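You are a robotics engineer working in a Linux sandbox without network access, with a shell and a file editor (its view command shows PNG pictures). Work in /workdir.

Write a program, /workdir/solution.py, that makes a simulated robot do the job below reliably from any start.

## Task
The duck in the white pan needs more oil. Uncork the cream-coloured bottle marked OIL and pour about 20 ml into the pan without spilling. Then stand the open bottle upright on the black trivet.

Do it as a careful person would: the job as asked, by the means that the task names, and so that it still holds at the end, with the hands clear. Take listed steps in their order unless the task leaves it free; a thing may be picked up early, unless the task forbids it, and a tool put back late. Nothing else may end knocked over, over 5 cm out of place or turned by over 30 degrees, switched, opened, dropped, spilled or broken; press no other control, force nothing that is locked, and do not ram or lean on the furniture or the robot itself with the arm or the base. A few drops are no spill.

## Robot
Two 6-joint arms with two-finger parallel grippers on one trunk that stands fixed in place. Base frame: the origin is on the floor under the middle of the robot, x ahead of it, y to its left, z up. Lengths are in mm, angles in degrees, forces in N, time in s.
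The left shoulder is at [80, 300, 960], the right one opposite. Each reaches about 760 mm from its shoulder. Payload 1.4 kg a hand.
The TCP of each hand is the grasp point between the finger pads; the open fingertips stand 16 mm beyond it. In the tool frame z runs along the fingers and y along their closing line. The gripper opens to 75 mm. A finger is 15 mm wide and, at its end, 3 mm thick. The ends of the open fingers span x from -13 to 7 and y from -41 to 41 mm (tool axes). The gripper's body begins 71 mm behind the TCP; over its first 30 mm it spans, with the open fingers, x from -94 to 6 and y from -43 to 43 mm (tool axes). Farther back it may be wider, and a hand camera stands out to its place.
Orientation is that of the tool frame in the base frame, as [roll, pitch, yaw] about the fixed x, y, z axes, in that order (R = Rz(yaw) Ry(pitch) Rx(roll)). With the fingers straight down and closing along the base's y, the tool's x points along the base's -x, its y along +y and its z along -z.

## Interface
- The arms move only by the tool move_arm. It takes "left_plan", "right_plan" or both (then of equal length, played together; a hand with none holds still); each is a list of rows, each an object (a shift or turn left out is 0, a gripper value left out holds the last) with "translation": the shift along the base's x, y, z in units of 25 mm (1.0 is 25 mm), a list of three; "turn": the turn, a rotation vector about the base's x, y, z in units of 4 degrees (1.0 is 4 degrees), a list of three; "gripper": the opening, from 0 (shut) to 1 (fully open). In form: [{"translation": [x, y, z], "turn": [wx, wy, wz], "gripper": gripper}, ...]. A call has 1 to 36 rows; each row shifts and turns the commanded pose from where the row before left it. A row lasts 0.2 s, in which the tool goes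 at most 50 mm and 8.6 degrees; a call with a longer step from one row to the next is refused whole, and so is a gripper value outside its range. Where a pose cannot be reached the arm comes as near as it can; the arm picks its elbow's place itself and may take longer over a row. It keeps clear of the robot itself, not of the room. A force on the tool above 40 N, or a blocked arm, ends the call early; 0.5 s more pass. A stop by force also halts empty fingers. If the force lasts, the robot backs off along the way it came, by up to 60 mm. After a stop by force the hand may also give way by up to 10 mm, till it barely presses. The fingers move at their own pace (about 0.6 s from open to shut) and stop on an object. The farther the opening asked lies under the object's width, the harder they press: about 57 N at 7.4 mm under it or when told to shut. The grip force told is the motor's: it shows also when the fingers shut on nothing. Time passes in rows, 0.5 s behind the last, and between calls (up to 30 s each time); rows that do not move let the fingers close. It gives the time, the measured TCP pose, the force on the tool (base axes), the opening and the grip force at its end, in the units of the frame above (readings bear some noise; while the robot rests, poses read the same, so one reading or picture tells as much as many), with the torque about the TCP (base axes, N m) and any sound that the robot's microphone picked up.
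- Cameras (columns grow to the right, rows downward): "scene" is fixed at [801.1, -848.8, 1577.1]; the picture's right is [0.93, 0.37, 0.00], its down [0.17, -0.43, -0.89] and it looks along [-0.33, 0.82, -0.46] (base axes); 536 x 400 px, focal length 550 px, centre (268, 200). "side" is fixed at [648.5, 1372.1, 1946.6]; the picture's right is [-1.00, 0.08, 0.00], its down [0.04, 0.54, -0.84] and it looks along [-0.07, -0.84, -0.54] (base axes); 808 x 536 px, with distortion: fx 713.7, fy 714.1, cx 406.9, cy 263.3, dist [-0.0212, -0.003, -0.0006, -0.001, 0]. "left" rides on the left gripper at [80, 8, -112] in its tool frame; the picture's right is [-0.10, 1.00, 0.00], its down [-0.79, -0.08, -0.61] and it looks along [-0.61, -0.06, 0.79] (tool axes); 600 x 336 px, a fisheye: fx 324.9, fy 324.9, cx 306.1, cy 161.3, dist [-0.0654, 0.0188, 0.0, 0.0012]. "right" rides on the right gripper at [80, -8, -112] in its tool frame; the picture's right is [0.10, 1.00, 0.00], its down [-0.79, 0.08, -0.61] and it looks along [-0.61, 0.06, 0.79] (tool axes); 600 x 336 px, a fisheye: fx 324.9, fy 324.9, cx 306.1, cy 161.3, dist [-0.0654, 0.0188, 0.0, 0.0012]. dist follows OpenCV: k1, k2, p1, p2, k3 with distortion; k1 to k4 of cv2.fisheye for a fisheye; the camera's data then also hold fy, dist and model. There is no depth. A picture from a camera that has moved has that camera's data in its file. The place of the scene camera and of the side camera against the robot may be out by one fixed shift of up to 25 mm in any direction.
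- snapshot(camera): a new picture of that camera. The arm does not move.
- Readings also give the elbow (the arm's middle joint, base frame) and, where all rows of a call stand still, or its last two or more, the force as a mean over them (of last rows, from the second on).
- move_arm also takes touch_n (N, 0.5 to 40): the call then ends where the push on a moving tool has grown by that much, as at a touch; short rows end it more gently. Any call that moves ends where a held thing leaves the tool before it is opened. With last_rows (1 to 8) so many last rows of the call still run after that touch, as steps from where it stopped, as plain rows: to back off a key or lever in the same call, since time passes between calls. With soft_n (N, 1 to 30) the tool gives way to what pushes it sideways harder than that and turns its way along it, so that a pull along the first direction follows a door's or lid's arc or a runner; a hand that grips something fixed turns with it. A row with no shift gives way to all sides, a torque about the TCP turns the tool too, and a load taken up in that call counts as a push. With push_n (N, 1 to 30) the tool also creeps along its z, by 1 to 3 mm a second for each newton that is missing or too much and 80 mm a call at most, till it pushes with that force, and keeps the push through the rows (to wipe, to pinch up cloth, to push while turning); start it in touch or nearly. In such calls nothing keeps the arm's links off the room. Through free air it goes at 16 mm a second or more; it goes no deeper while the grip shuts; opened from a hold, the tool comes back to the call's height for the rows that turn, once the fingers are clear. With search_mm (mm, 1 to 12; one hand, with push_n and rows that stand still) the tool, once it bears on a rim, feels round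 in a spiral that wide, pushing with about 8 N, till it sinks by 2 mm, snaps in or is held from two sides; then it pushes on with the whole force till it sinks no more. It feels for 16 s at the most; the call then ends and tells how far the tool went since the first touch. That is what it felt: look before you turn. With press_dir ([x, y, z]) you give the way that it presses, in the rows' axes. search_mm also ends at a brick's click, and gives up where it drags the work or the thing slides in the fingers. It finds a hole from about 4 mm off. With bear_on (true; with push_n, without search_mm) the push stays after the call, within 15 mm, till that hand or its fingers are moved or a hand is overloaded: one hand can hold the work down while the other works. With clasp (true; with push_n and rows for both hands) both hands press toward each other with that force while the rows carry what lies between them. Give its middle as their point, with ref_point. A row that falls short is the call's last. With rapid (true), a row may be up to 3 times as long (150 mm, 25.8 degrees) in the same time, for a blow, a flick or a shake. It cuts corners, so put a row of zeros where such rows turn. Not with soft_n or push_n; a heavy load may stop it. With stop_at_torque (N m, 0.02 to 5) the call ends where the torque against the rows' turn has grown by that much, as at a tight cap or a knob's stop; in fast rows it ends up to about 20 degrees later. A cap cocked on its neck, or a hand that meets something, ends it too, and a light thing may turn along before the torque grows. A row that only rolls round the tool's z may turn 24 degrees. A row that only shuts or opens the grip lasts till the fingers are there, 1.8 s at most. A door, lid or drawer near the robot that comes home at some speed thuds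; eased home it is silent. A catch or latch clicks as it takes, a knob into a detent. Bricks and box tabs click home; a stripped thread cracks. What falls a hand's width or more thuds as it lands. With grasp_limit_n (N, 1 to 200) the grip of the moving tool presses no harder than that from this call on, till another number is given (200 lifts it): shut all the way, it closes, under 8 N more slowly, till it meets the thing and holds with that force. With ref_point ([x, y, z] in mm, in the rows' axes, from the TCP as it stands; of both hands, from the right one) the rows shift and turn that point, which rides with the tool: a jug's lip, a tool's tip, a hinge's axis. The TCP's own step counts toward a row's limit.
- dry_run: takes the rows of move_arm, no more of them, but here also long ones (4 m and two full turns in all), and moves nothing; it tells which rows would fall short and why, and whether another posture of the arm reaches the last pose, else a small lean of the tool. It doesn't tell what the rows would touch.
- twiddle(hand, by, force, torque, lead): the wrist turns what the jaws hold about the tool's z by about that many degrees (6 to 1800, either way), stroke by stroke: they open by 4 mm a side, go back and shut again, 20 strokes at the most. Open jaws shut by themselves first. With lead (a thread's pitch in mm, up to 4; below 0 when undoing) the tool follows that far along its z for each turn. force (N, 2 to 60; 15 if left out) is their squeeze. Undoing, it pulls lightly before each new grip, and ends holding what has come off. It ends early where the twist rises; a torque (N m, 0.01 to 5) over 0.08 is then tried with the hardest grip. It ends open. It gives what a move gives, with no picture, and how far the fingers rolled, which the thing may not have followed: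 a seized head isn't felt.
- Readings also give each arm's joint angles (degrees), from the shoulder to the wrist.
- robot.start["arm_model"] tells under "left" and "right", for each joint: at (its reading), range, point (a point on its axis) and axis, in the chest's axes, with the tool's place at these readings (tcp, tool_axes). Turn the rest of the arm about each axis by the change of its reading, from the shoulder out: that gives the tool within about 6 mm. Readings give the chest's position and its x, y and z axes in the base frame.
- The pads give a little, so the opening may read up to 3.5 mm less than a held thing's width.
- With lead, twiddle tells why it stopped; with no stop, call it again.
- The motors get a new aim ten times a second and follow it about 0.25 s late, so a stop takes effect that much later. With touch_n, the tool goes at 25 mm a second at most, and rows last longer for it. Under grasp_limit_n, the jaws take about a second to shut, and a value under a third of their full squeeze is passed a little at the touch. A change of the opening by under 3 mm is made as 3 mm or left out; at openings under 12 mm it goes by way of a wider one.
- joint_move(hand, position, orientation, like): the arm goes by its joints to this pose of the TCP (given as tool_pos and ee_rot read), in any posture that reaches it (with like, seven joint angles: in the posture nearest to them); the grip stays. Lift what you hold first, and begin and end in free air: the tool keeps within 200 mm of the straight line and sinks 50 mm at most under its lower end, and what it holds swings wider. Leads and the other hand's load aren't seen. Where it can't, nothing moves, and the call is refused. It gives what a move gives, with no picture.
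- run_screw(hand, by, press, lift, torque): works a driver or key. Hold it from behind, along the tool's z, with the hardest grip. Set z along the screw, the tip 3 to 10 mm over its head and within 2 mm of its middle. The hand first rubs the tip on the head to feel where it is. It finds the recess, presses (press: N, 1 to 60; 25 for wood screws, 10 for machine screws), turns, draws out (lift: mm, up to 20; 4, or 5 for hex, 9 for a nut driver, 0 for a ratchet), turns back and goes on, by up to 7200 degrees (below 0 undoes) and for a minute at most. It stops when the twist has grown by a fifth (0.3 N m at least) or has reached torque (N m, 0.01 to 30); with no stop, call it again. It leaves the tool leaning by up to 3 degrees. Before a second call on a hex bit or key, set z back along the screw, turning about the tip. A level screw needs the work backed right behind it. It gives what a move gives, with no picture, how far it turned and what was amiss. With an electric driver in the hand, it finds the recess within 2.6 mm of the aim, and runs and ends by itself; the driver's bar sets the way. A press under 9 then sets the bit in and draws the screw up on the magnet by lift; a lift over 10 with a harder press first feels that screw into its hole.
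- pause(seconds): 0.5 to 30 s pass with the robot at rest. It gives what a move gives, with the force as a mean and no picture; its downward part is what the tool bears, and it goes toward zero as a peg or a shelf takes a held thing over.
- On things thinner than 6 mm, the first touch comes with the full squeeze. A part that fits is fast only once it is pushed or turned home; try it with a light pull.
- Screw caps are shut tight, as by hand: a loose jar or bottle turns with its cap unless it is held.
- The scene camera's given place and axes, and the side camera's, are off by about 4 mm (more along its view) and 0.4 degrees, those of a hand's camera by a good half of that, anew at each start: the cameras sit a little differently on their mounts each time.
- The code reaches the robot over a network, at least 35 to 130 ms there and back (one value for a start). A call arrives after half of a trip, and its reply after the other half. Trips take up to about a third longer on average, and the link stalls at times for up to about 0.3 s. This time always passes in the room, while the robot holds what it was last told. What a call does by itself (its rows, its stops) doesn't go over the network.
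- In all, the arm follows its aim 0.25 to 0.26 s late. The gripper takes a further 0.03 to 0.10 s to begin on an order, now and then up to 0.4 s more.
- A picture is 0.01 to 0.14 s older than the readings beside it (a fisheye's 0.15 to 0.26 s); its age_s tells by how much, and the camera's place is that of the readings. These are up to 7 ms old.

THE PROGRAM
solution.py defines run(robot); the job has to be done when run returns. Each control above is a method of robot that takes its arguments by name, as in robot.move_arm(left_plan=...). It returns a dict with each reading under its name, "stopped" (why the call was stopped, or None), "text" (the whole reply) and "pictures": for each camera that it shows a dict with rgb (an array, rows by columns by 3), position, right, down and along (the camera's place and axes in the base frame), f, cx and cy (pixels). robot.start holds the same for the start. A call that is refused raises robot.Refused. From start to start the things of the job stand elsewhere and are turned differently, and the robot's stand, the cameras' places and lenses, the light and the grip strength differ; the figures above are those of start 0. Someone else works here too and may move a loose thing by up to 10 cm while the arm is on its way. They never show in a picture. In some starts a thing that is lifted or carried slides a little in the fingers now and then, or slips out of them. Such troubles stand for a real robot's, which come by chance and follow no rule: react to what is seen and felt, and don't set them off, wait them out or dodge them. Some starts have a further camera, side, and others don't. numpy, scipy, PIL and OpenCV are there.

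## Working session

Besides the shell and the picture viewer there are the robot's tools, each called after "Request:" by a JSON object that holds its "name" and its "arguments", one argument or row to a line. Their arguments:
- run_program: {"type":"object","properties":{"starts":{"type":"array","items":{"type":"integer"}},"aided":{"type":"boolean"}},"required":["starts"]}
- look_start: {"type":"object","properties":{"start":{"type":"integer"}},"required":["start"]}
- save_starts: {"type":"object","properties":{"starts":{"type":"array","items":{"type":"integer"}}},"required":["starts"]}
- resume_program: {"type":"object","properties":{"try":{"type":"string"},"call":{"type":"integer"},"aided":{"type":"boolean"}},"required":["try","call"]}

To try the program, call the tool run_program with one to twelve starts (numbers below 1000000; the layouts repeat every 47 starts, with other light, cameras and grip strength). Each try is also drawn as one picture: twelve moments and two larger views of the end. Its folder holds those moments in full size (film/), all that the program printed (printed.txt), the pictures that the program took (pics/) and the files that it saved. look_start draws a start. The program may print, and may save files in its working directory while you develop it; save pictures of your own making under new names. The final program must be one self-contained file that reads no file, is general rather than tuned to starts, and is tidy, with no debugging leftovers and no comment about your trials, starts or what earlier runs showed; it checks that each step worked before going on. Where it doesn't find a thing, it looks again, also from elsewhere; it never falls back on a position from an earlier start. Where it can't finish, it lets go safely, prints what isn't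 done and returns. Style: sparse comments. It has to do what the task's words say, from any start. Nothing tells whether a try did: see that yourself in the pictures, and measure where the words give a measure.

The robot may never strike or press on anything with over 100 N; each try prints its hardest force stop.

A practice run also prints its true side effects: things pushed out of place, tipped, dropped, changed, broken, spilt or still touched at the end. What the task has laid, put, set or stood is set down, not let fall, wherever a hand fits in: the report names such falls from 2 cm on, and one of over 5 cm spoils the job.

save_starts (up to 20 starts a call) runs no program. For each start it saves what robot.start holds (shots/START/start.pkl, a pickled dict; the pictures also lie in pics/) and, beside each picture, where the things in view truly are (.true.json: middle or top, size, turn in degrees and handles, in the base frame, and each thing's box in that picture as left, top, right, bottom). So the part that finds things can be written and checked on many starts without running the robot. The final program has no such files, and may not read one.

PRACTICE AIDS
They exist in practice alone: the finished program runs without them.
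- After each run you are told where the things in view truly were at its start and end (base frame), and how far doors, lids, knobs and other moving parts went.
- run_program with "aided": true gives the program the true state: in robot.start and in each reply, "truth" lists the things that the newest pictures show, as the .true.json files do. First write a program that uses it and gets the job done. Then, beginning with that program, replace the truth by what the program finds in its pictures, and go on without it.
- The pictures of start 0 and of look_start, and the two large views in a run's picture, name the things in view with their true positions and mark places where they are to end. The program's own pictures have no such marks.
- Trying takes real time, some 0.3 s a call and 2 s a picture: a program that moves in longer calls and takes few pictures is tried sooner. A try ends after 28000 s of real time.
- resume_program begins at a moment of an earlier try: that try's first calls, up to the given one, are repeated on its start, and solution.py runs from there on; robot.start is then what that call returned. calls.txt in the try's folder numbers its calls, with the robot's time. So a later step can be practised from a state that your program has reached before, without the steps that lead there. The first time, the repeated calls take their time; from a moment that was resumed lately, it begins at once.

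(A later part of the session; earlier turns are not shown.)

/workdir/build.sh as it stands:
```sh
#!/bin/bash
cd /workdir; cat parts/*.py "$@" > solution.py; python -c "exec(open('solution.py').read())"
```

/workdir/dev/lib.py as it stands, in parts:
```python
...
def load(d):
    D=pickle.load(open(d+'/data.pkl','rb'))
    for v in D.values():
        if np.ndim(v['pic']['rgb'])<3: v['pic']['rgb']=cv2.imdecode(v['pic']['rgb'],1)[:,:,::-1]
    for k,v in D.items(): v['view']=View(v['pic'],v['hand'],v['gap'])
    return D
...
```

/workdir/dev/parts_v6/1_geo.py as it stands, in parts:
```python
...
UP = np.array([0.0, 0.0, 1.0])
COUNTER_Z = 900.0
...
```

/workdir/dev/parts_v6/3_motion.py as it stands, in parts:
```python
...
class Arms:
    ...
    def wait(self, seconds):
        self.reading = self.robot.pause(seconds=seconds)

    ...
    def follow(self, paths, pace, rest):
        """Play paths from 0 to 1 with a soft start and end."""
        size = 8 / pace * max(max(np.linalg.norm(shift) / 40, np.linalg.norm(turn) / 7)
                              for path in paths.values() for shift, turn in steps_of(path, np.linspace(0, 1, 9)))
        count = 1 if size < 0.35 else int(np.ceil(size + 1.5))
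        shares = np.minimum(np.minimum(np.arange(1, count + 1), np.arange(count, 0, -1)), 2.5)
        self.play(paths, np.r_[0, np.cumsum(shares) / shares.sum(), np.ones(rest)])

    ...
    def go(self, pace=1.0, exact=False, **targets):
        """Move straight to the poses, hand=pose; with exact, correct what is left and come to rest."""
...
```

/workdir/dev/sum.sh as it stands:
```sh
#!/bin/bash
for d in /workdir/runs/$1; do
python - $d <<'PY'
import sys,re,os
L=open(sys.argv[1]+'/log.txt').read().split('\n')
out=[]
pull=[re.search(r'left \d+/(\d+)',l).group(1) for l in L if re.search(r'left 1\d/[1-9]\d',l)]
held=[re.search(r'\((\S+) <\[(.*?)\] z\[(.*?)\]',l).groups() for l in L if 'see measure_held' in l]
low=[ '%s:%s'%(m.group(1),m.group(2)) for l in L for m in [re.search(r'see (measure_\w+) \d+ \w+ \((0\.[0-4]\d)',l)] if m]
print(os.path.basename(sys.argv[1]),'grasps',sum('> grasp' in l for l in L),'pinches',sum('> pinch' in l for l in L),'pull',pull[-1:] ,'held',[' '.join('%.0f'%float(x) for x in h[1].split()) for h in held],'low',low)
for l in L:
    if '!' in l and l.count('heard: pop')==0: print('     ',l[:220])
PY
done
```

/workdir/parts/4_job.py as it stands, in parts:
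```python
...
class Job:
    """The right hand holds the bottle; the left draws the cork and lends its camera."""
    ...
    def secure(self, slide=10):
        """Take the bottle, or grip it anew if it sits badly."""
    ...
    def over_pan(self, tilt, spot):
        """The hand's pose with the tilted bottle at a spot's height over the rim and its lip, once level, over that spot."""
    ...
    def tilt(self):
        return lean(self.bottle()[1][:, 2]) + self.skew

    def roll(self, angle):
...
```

```bash
cd /workdir; cat runs/053_*/printed.txt; dev/sum.sh '053_*' | cut -c1-330; for d in runs/053_*; do echo $(basename $d) $(grep -E "flicker|yellowing" $d/log.txt | tail -8 | sed -E 's/^ *([0-9.]+) +flicker.* tilt ([0-9.]+) (\[[0-9, ]*\]).*\] ([0-9.]+) read.*/| t\1 @\2(\4) \3/; s/.*yellowing [0-9]+ [0-9]+ (.*)/y\1/') $(grep -E "< dose" $d/log.txt | cut -c1-7) $(grep -E "< tip_over_pan" $d/log.txt | tail -1| cut -c1-7); done
```

```text
053_start188 grasps 1 pinches 1 pull ['22'] held ['83 -1 21', '82 -1 19', '80 -1 20', '81 -2 19', '81 -2 22', '82 -1 20', '81 -1 20'] low ['measure_held:0.41', 'measure_held:0.43', 'measure_held:0.49']
       202.4    ! None ["right hand out of reach, approached as far as the arm can: row 4 (row 4: the arm can't take that pose from this posture; short by 8.0 mm and 1.0 degrees)"]
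053_start189 grasps 1 pinches 1 pull ['14'] held ['86 -1 28', '88 -1 32', '88 -1 32', '85 -2 34', '86 -2 33', '88 -0 37', '88 0 34'] low ['measure_held:0.40', 'measure_held:0.44', 'measure_held:0.41', 'measure_held:0.35', 'measure_open:0.44', 'measure_open:0.47']
053_start192 grasps 1 pinches 1 pull ['22'] held ['79 -0 28', '81 0 29', '80 1 30', '78 -1 28', '78 -2 28', '81 1 28', '81 0 28'] low ['measure_held:0.43', 'measure_held:0.44', 'measure_held:0.38', 'measure_held:0.39', 'measure_held:0.47']
053_start193 grasps 1 pinches 1 pull ['20'] held ['81 1 27', '82 1 25', '81 1 25', '80 0 24', '80 0 23', '82 0 25', '83 2 24'] low ['measure_held:0.46', 'measure_open:0.48']
053_start195 grasps 1 pinches 1 pull ['26'] held ['82 1 24', '79 0 22', '79 -0 23', '79 -1 23', '78 -1 24', '78 -1 26', '80 0 26'] low ['measure_held:0.39', 'measure_rim:0.48', 'measure_open:0.43', 'measure_open:0.48']
        68.7    ! stopped in row 6 (left hand): the force on the tool passed its limit at 40 N (the readings are from after the stop); the commanded pose is now the measured one ['stopped in row 6 (left hand): the force on the
053_start197 grasps 1 pinches 1 pull ['20'] held ['82 -0 24', '82 1 22', '81 -0 22', '80 -1 23', '79 -2 23', '82 -0 24', '82 0 23'] low ['measure_held:0.41', 'measure_held:0.42', 'measure_held:0.42', 'measure_held:0.45', 'measure_open:0.42']
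053_start199 grasps 1 pinches 1 pull ['18'] held ['82 1 25', '82 0 23', '80 -0 22', '80 -0 23', '80 -0 24', '82 0 24', '82 0 22'] low ['measure_held:0.43', 'measure_held:0.49', 'measure_rim:0.44', 'measure_held:0.47', 'measure_open:0.38', 'measure_open:0.48']
053_start204 grasps 1 pinches 1 pull ['24'] held ['80 1 25', '82 1 29', '87 1 35', '89 -0 37', '87 -1 43', '87 0 43', '79 2 24', '78 2 25', '78 1 24', '77 1 25', '80 2 24', '80 2 24'] low ['measure_held:0.38', 'measure_held:0.41', 'measure_held:0.44', 'measure_held:0.43', 'measure_close:0.48', 'measure_held:0.40', 'measure_held:
053_start207 grasps 1 pinches 1 pull ['26'] held ['81 0 23', '80 -0 22', '80 -0 23', '79 -1 22', '80 -2 25', '80 -0 21', '80 0 20'] low ['measure_corked:0.49', 'measure_held:0.44', 'measure_held:0.47', 'measure_held:0.49', 'measure_held:0.45', 'measure_open:0.44', 'measure_open:0.45']
053_start210 grasps 2 pinches 1 pull ['18'] held ['81 1 28', '84 1 31', '89 -0 34', '93 -1 36', '97 0 34', '83 1 27', '90 -0 25', '97 -0 27', '99 0 25', '104 -1 31', '82 -1 25', '93 0 26', '93 -1 25', '92 -1 26', '90 -0 30', '92 2 29'] low ['measure_held:0.49', 'measure_held:0.47', 'measure_held:0.47', 'measure_held:0.47', 'meas
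       157.6    ! stopped in row 6 (right hand): the held thing left the tool; the commanded pose is now the measured one ['stopped in row 6 (right hand): the held thing left the tool; the commanded pose is now the measured on
053_start223 grasps 1 pinches 1 pull ['16'] held ['83 0 26', '82 -0 22', '82 -1 24', '85 -1 27', '85 -1 30', '82 -1 24', '82 -0 23'] low ['measure_close:0.44', 'measure_close:0.46', 'measure_held:0.37', 'measure_held:0.45', 'measure_held:0.45', 'measure_held:0.44', 'measure_rim:0.44', 'measure_held:0.43', 'measure_held:0.36', 'm
053_start225 grasps 1 pinches 1 pull ['18'] held ['80 0 27', '82 1 27', '86 -1 30', '87 -1 31', '86 -1 31', '87 -1 38', '87 1 38'] low ['measure_corked:0.49', 'measure_held:0.44', 'measure_held:0.49', 'measure_held:0.48', 'measure_open:0.48']
053_start188 y0.001 | t171.1 @83.7(84) [2, 2, 2, 2] y0.002 | t173.1 @84.3(84) [2, 2, 3, 2] y0.237 | t175.2 @84.8(85) [22, 43, 21, 30] y0.354 | t177.3 @88.9(89) [40, 31, 37, 13] 179.4 183.0
053_start189 y0.004 | t145.5 @87.2(88) [3, 2, 2, 2] y0.005 | t147.1 @87.5(89) [9, 7, 2, 3] y0.201 | t148.8 @88.1(89) [23, 22, 33, 38] y0.413 | t150.4 @92.8(94) [55, 55, 52, 46] 152.2 156.0
053_start192 y0.005 | t158.2 @88.8(87) [2, 3, 3, 2] y0.008 | t159.8 @89.4(88) [2, 2, 5, 3] y0.115 | t161.5 @89.8(88) [9, 18, 37, 21] y0.042 | t163.1 @94.6(93) [23, 3, 5, 22] 164.9 168.8
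053_start193 y0.003 | t175.0 @81.4(88) [2, 1, 2, 2] y0.008 | t176.8 @82.2(89) [22, 13, 13, 4] y0.101 | t178.7 @82.5(89) [31, 32, 33, 28] y0.045 | t180.5 @87.1(94) [25, 37, 32, 20] 182.4 186.3
053_start195 y0.002 | t163.0 @91.8(88) [2, 1, 2, 2] y0.003 | t164.7 @91.8(88) [2, 2, 1, 3] y0.131 | t166.5 @92.5(88) [9, 37, 47, 19] y0.270 | t168.2 @96.9(93) [33, 27, 25, 31] 170.1 173.8
053_start197 y0.002 | t163.3 @89.1(88) [3, 3, 2, 3] y0.005 | t165.1 @89.6(89) [8, 11, 11, 10] y0.166 | t166.9 @90.1(89) [15, 37, 26, 29] y0.317 | t168.7 @94.7(94) [23, 11, 16, 23] 170.6 174.5
053_start199 y0.003 | t141.6 @86.3(85) [2, 2, 1, 3] y0.002 | t143.3 @87.0(86) [2, 2, 2, 3] y0.215 | t145.1 @87.6(87) [29, 10, 28, 20] y0.337 | t146.8 @91.8(91) [10, 20, 29, 32] 148.6 152.4
053_start204 y0.004 | t202.8 @87.0(85) [4, 3, 4, 3] y0.003 | t204.7 @87.2(85) [3, 3, 4, 3] y0.189 | t206.5 @87.8(86) [5, 11, 5, 4] y0.288 | t208.3 @92.8(91) [30, 16, 13, 8] 210.2 213.9
053_start207 y0.002 | t156.1 @87.6(87) [2, 3, 2, 2] y0.004 | t157.7 @88.5(88) [8, 14, 19, 20] y0.222 | t159.3 @89.0(88) [41, 48, 40, 33] y0.102 | t160.8 @93.3(92) [43, 27, 17, 43] 162.5 166.4
053_start210 y0.007 | t239.4 @83.3(86) [5, 2, 3, 2] y0.008 | t241.4 @83.6(86) [2, 2, 3, 2] y0.230 | t243.3 @84.4(87) [17, 26, 30, 28] y0.425 | t245.2 @88.5(91) [24, 10, 24, 20] 247.2 250.8
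053_start223 y0.001 | t129.6 @88.7(86) [1, 2, 1, 2] y0.005 | t131.2 @89.0(86) [2, 2, 1, 1] y0.172 | t132.9 @89.7(87) [22, 15, 17, 14] y0.348 | t134.5 @93.7(91) [45, 34, 23, 23] 136.2 140.1
053_start225 y0.002 | t183.7 @89.1(88) [2, 1, 2, 1] y0.004 | t185.6 @89.0(88) [22, 8, 4, 1] y0.149 | t187.4 @89.6(89) [13, 16, 5, 9] y0.297 | t189.2 @94.0(93) [13, 15, 18, 26] 191.1 195.0
```

```bash
cd /workdir/dev && cat t42.py | head -40; python t42.py '053_*'
```

```text
from lib import *
def topdown(d,which,half=160,k=1.15,z=918):
    D=pickle.load(open(d+'/data.pkl','rb'))
    v=[v for v in D.values() if v['camera']=='scene'][0]
    P=[c[2][1] for u in D.values() if u['camera']=='scene' for c in u['calls'] if c[0]=='find_pan'][0]
    view=View(v['pic'])
    out=[]
    for w in which:
        f=sorted(glob.glob(d+'/film/*.png'))[w]; im=cv2.imread(f); off=(im.shape[1]-view.rgb.shape[1])//2
        if im.shape[0]!=view.rgb.shape[0]: print('size',im.shape,view.rgb.shape)
        s=np.arange(half,-half,-1/k); pts=plane(s,s,z)+P*[1,1,0]
        px=view.project(pts)+[off,0]
        o=cv2.remap(im,px.astype(np.float32),None,cv2.INTER_CUBIC)
        out.append(o)
    return out
if __name__=='__main__':
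    ims=[]
    for d in sorted(sum([glob.glob('/workdir/runs/'+g) for g in sys.argv[1:]],[])):
        a,b=topdown(d,(0,-1))
        cv2.putText(b,os.path.basename(d),(3,18),0,0.6,(0,255,0),2); ims+= [a,b]
    mont(ims,6,w=320)
```

View /workdir/dev/v.png

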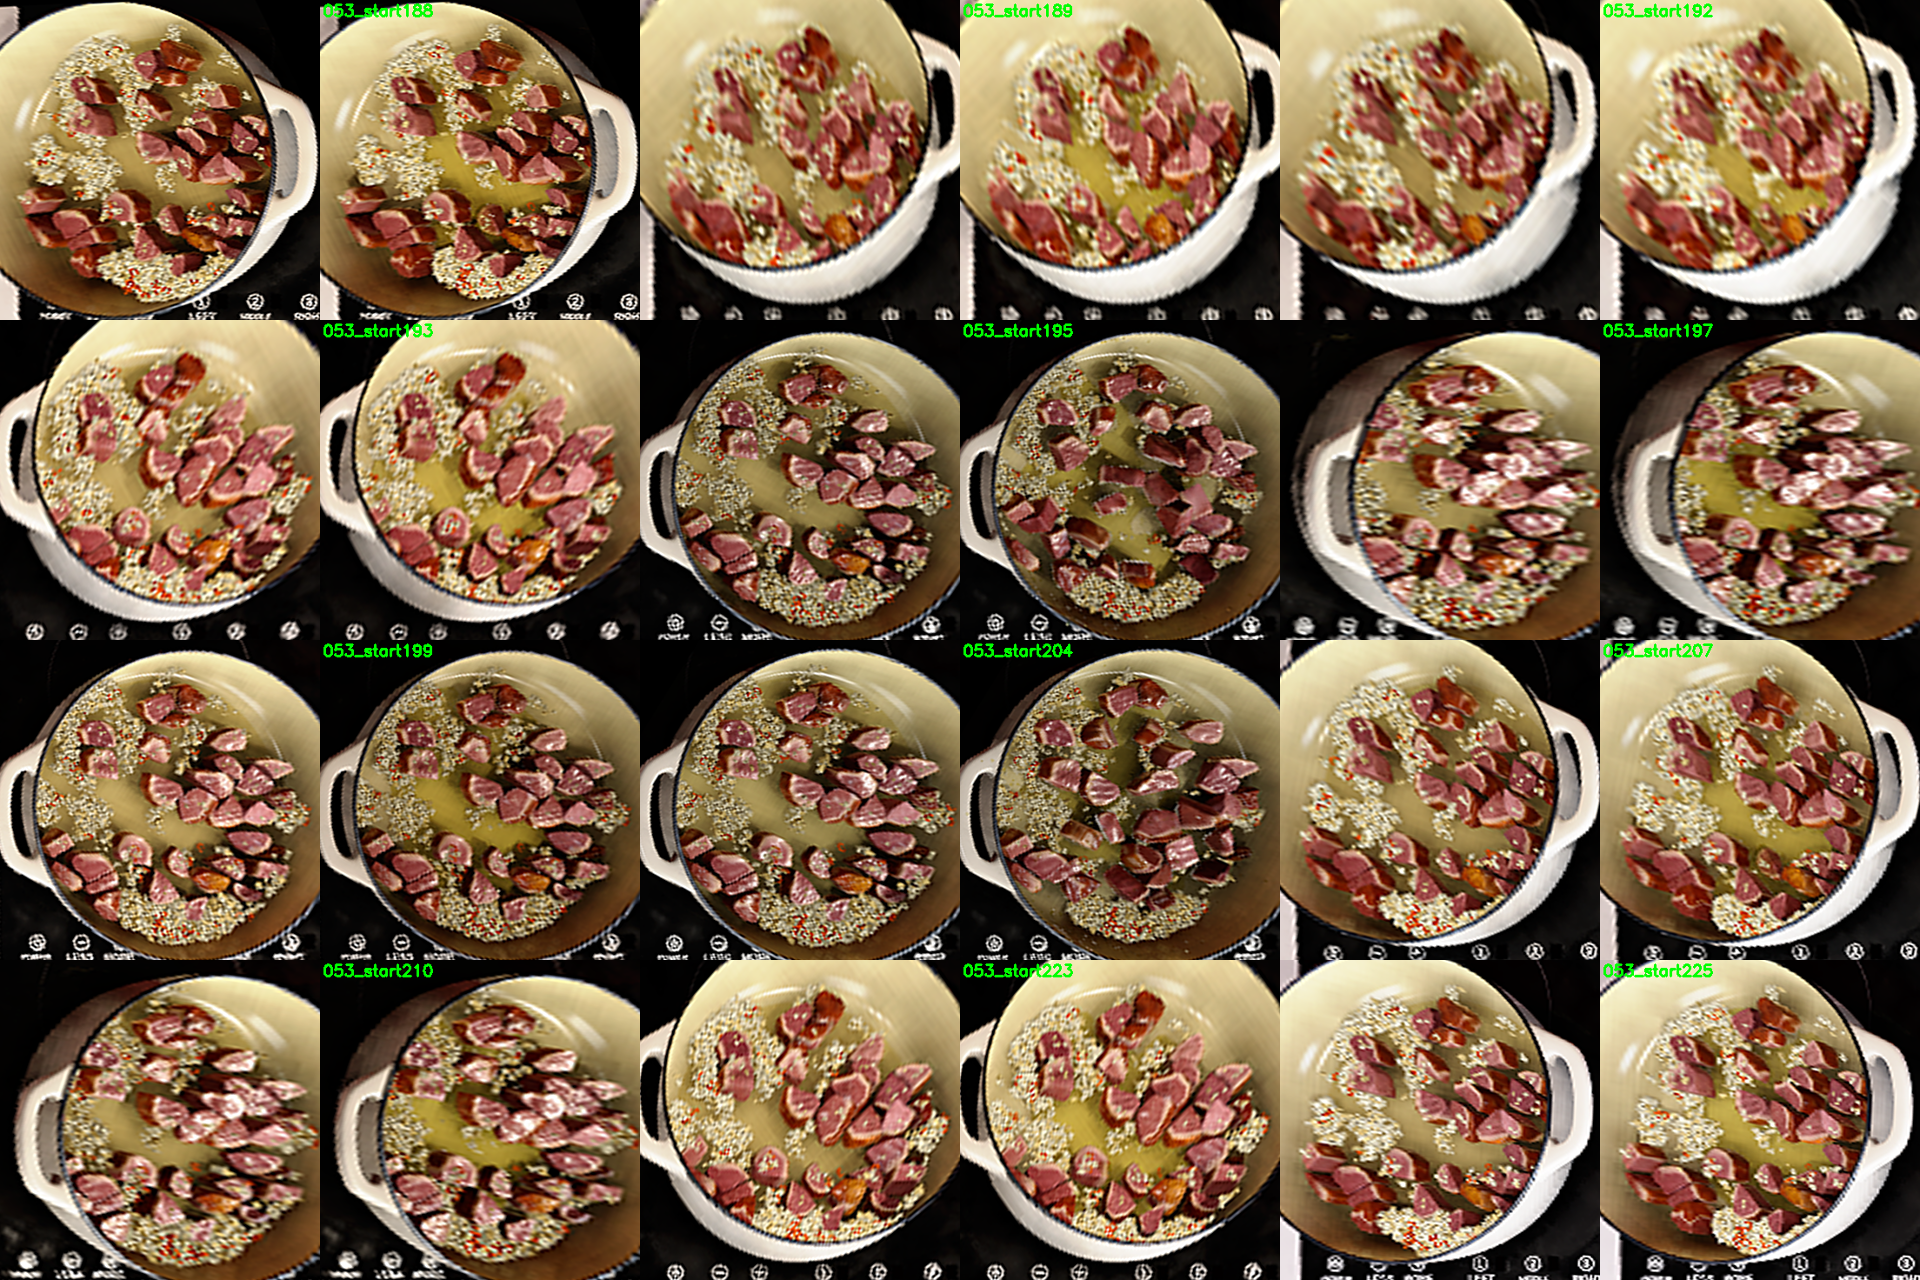

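```bash
cd /workdir && grep -n -B12 -A25 "held thing left" runs/053_start210/log.txt | cut -c1-260; grep -n -B6 -A10 "passed its limit" runs/053_start195/log.txt | cut -c1-260
```

```text
257- 150.4      right 4/1 [ 465.6 -212.5  996.3] head 14 pitch 10.6 gap 74.5 F [-3.5, -1.1, -0.9] q [ 11. -10. 146. -36.  87.   3.] [4. 0. 2.]
258- 151.4      right 2/1 [ 469.8 -211.6 1001.4] head 14 pitch 10.5 gap 74.5 F [-2.7, 0.6, -0.7] q [ 11. -10. 145. -35.  87.   3.] [ 3. -0.  0.]
259- 151.4   see measure_close 31 right (0.526 <[ 480.3 -205.1  909.5] z[-2.7 -3.7] h13>) true [481.0, -211.0, 976.0] 12.0 0
260- 152.8      right 2/1 [ 471.5 -211.3  997.5] head 14 pitch 10.7 gap 74.5 F [-2.5, -0.4, 1.1] q [ 10.  -9. 145. -36.  86.   2.] [ 2. -1. -1.]
261- 152.8   see measure_close 32 right (0.498 <[ 480.1 -205.5  909.1] z[-2.7 -3.7] h13>) true [481.0, -211.0, 976.0] 12.0 0
262- 152.8 < home_in <[ 480.1 -205.5  909.1] z[-2.7 -3.7] h13>
263- 152.8 > grip right 0
264- 154.5 < grip 42.700
265- 154.5 > check_hold
266- 154.5   see measure_held 33 right (0.319 <[104.1  -1.   30.7] z[-55.5   0.8] h180>) true [481.0, -211.0, 976.0] 12.0 0
267- 154.5 < check_hold None
268- 155.6      right 1/3 [ 473.4 -211.5 1002.9] head 14 pitch 9.6 gap 42.7 F [-1.5, 0.5, -3.1] q [ 10.  -9. 145. -37.  86.   2.] [ 8.  1. 23.]
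269: 157.6    ! stopped in row 6 (right hand): the held thing left the tool; the commanded pose is now the measured one ['stopped in row 6 (right hand): the held thing left the tool; the commanded pose is now the measured one']
270- 157.6      right 6/1 [ 481.5 -209.7 1097.4] head 14 pitch 5.8 gap 0.0 F [0.4, 0.1, 0.2] q [ 10. -16. 130. -19.  86.   2.] 
271- 157.6 > lower_bottle
272- 157.6 < lower_bottle None
273- 157.6 > grip right 75
274- 159.2 < grip 74.900
275- 159.2 > withdraw <[ 480.1 -205.5  909.1] z[-2.7 -3.7] h13> 12.933
276- 160.8      right 5/1 [ 445.9 -217.5 1090.4] head 14 pitch 17.1 gap 74.9 F [0.4, 0.8, -3.1] q [ 10. -21. 125.   3.  86.   2.] 
277- 162.2      right 4/1 [ 412.7 -230.3 1092.8] head 15 pitch 27.2 gap 74.9 F [0.4, 0.5, -1.7] q [  8. -23. 118.  22.  84.   0.] 
278- 163.6      right 4/1 [ 381.2 -238.3 1111.7] head 16 pitch 35.9 gap 74.9 F [-1.7, -1.8, -6.2] q [  8. -22. 106.  42.  84.  -1.] 
279- 163.6 < withdraw None
280- 163.6 < pick_up False
281- 163.6 > take_again <[ 479.  -204.3  913.9] z[-2.7 -4. ] h13> 12.933
282- 163.6 > grasp <[ 479.  -204.3  913.9] z[-2.7 -4. ] h13> 12.933
283- 164.4      right 1/1 [ 381.9 -239.6 1112.6] head 16 pitch 36.5 gap 74.9 F [-2.3, 0.3, -3.8] q [  7. -21. 105.  43.  83.  -1.] 
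284- 164.4 > sight view34 <[ 479.  -204.3  913.9] z[-2.7 -4. ] h13>
285- 164.4   see measure_open 34 right (0.543 <[ 485.8 -200.7  912.4] z[-2.6 -2.4] h11>) true [480.0, -209.0, 976.0] 13.0 0
286- 164.4 < sight (0.543 <[ 485.8 -200.7  912.4] z[-2.6 -2.4] h11>)
287- 164.4 > home_in right <[ 479.  -204.3  913.9] z[-2.7 -4. ] h13>   15
288- 166.4      right 5/1 [ 412.3 -231.  1068.3] head 15 pitch 27.8 gap 74.9 F [2.0, -1.0, 1.9] q [  8. -23. 123.  18.  84.   0.] 
289- 167.4      right 2/1 [ 412.1 -229.3 1060.9] head 15 pitch 27.7 gap 74.9 F [1.0, -1.7, 1.8] q [  8. -23. 125.  16.  84.   1.] 
290- 168.4      right 2/1 [ 411.6 -228.5 1063.6] head 15 pitch 27.4 gap 74.9 F [1.6, -0.8, 0.8] q [  9. -24. 125.  16.  84.   1.] 
291- 168.4 > sight view35 <[ 479.  -204.3  913.9] z[-2.7 -4. ] h13>
292- 168.4   see measure_open 35 right (0.590 <[ 482.4 -198.7  914.8] z[-2.3 -3.2] h13>) true [480.0, -209.0, 976.0] 13.0 0
293- 168.4 < sight (0.590 <[ 482.4 -198.7  914.8] z[-2.3 -3.2] h13>)
294- 168.4 < home_in <[ 482.4 -198.7  914.8] z[-2.3 -3.2] h13>
92-  61.4      left 10/18 [ 411.2  -85.7 1176.6] head -78 pitch 23.8 gap 24.8 F [4.9, -2.8, 1.4] q [ 40.  20.  58.  41.  56. -35.] [-5. -2. 32.]
93-  61.4      right 10/18 [ 433.5 -120.4 1112.6] head 83 pitch 32.3 gap 42.8 F [5.9, -1.0, 4.3] q [ 11.  12.  72.  70.  36. -85.] [ 2. -2.  3.]
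94-  64.2      left 10/20 [ 411.5  -83.3 1175.5] head -78 pitch 23.6 gap 24.8 F [6.7, -4.2, 4.4] q [ 39.  20.  59.  41.  55. -35.] [-6. -5. 33.]
95-  64.2      right 10/20 [ 433.  -119.8 1110.9] head 83 pitch 32.1 gap 42.8 F [1.8, -0.4, 1.6] q [ 10.  12.  72.  70.  36. -86.] [ 2. -3.  4.]
96-  66.9      left 10/22 [ 410.9  -84.  1178.4] head -78 pitch 23.4 gap 24.8 F [0.7, -0.4, -3.6] q [ 39.  20.  58.  41.  55. -34.] [-5. -4. 30.]
97-  66.9      right 10/22 [ 434.  -120.7 1111.6] head 83 pitch 32.5 gap 42.8 F [2.2, -0.6, 0.9] q [ 11.  12.  73.  70.  37. -86.] [ 1. -2.  4.]
98:  68.7    ! stopped in row 6 (left hand): the force on the tool passed its limit at 40 N (the readings are from after the stop); the commanded pose is now the measured one ['stopped in row 6 (left hand): the force on the tool passed its limit at 40 N (the r
99-  68.7      left 12/24 [ 402.4  -82.8 1203.4] head -78 pitch 23.7 gap 24.8 F [0.2, 0.6, -2.3] q [ 40.  22.  48.  49.  55. -35.] 
100-  68.7      right 12/24 [ 426.1 -119.2 1135.6] head 83 pitch 30.5 gap 42.8 F [2.1, 0.4, 3.1] q [ 10.  12.  69.  73.  35. -85.] 
101-  69.9      left 3/1 [ 413.6  -87.4 1168.8] head -79 pitch 24.1 gap 24.8 F [4.7, -3.5, 3.5] q [ 39.  21.  58.  41.  55. -35.] 
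102-  69.9      right 3/1 [ 435.  -127.5 1102.6] head 82 pitch 33.5 gap 42.8 F [5.2, -0.6, 2.7] q [ 10.  11.  75.  68.  38. -86.] 
103-  71.0      left 2/4 [ 413.4  -86.7 1172.9] head -79 pitch 23.8 gap 24.8 F [-6.1, 3.5, -13.0] q [ 39.  21.  57.  42.  54. -35.] 
104-  71.0      right 2/4 [ 434.7 -129.  1104.6] head 82 pitch 33.8 gap 42.8 F [-3.9, 0.9, 1.2] q [ 10.  12.  74.  69.  38. -86.] 
105:  72.6    ! stopped in row 5 (left hand): the force on the tool passed its limit at 40 N (the readings are from after the stop); the commanded pose is now the measured one ['heard: pop', 'stopped in row 5 (left hand): the force on the tool passed its limit
106-  72.6      left 12/26 [ 407.8  -82.9 1216.4] head -78 pitch 21.8 gap 24.8 F [-1.2, 0.7, 0.7] q [ 39.  24.  44.  50.  54. -35.] 
107-  72.6      right 12/26 [ 440.  -131.4 1114.6] head 81 pitch 33.8 gap 42.8 F [6.4, -0.1, 1.6] q [  9.  13.  69.  72.  38. -84.] 
108-  72.6 < pull True
109-  72.6 > put_cork_down
110-  76.0      right 14/1 [ 424.3 -191.5 1077.6] head 39 pitch 18.2 gap 42.8 F [2.7, 1.2, 1.2] q [  4. -19. 126.   6.  57. -13.] 
111-  79.7      left 16/1 [ 334.1  244.7 1107.4] head -12 pitch 57.6 gap 24.8 F [1.7, -1.2, 2.7] q [ 11. -12.  89.  71.  89.   0.] 
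112-  79.7   see find_trivet 12 left (0.996 [476.3  30.8 899. ]) true [482.0, 28.0, 909.0] -110.0 0
113-  79.7   see clutter 12 left 0.008 
114-  79.7   see clutter 12 left 0.008 
115-  79.7   see clutter 12 left 0.008 
```

```bash
cd /workdir && cat dev/counter.py; ls runs/052_start141 runs/053_start195; tail -3 runs/052_start141/calls.txt; cat runs/052_start141/printed.txt; cat dev/t43.py
```

```text
def _find_pan(self): self.pan=np.array([590.0,-130,963]); self.rim=self.pan+(self.stance[0][2]-COUNTER_Z)*UP
Job.find_pan=_find_pan
measure_rim=lambda view,guess:(0,guess)
Job.stand_on_trivet=lambda self: self.arms.wait(0.5)
FIRST_TILT=80.0
ASIDE=np.array([-100.0,-60,120])
import os
DOSE_TILT=0.075+0.035*os.urandom(1)[0]/255
_lr=Job.let_run
def _let_run(self,excess,begun):
    _lr(self,excess,begun); print('excess %.2f asked %.2f gap %.1f tilt %.1f late %.2f'%(excess,DOSE_TILT*self.arms.gap('right'),self.arms.gap('right'),self.tilt(),self.arms.reading['t']-begun))
Job.let_run=_let_run
runs/052_start141:
calls.txt
data.pkl
film
film.png
log.txt
pics
printed.txt
solution.py

runs/053_start195:
calls.txt
data.pkl
film
film.png
log.txt
pics
printed.txt
solution.py
170 123.5 s pause
171 127.3 s move_arm
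172 128.4 s pause
excess 4.19 asked 3.90 gap 42.8 tilt 87.0 late 1.70
from lib import *
import re
allp={}
for d in sorted(glob.glob('/workdir/runs/'+(sys.argv[1] if len(sys.argv)>1 else '0[345]*')+'')):
    if not os.path.exists(d+'/log.txt'): continue
    L=open(d+'/log.txt').read()
    if 'flicker' not in L or 'def _find_pan(' in open(d+'/solution.py').read(): continue
    pan=re.findall(r'see find_pan.*true \[(.*?)\]',L)
    if not pan: continue
    pan=np.array(eval(pan[0]))*[1,1,0]
    D=pickle.load(open(d+'/data.pkl','rb'))
    tt=[v['t'] for v in D.values() if 'first' in v]
    end=re.findall(r'([\d.]+) < dose',L)
    print(os.path.basename(d),'watch',min(tt),max(tt),'dose end',end)
    n=0; last=None
    for k,v in D.items():
        T=[t for t in v['truth'] or [] if 'duck' in t['name'] and 'centre' in t]
        P=[np.r_[np.array(t['centre'])-pan,t['yaw'],t['tilt']] for t in T]
        if v['t']<min(tt)+3:
            for p,t in zip(P,T): allp[tuple(np.round(p[:2]/6))]=(p,t.get('size'))
        moved=[tuple(int(x) for x in p) for p in P if abs(p[3]+90)>3 or p[4]>7]
        if moved and moved!=last and n<2: print('     %.1f'%v['t'],k,len(P),moved[:6]); n+=1
        if moved: last=moved
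P=[]
for p,s in allp.values():
    if all(np.linalg.norm(p[:2]-q[0][:2])>6 for q in P): P.append((p,s))
for p,s in sorted(P,key=lambda x:x[0][0]): print(p,s)
pickle.dump(P,open('ducks.pkl','wb'))
```

```bash
cd /workdir && python - <<'E'
import pickle,glob
s=pickle.load(open(sorted(glob.glob('shots/*/start.pkl'))[0],'rb'))
print(s['arm_model']['right']['range'])
E
grep -A3 "> dose" runs/053_start188/log.txt | cut -c1-200;  grep -B3 "< dose" runs/053_start188/log.txt | cut -c1-200
cat > dev/dump.py <<'E'

def dump(self):
    arms=self.arms
    self.secure(18)
    self.pan=np.array([560.0,-150,963]); self.rim=self.pan+(self.stance[0][2]-COUNTER_Z)*UP
    spot=np.array([-28.0,-8,50])
    arms.go(0.8,right=self.over_pan(0,spot+20*UP))
    arms.follow({"right": lambda s: self.over_pan(85*s,spot)},0.6,2)
    for _ in range(8):
        with suppress(Stopped): self.roll(5)
        arms.wait(1)
    arms.wait(8)
    print('dumped at',self.tilt())
    top=self.tilt()
    arms.follow({"right": lambda s: self.over_pan(top*(1-s),spot)},1,0)
    arms.wait(2)
Job.stand_on_trivet=dump
E
echo "Job.pour=lambda self: None" > dev/nopour.py
./build.sh dev/dump.py dev/nopour.py
```

```text
[[-148.0, 173.0], [-88.0, 118.0], [0.0, 0.0], [2.0, 175.0], [-88.0, 88.0], [2.0, 178.0], [-118.0, 118.0]]
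 122.9 > dose
 122.9   flicker 24 t  tilt 73.1 [2, 4, 2, 2] true [760.0, -144.0, 1045.0] 73 read [ 774.2 -144.5 1034.9]
 125.4      right 2/0 [ 765.  -138.9 1035.9] head 10 pitch 9.7 gap 42.8 F [-1.6, -0.7, -0.5] q [ 18.  57.  50.  -8.  98. -73.] [ 3.  2. 28.]
 125.4   yellowing 28 33 0.005
 177.3      right 2/5 [ 766.1 -136.3 1030.9] head 12 pitch 10.2 gap 42.8 F [3.4, 2.0, -0.7] q [ 18.  57.  54. -11.  96. -90.] [ 2. -1. 33.]
 177.3   yellowing 153 158 0.354
 177.3   flicker 154 t  tilt 88.9 [40, 31, 37, 13] true [761.0, -139.0, 1042.0] 89 read [ 775.8 -141.  1031.3]
 179.4 < dose None
```

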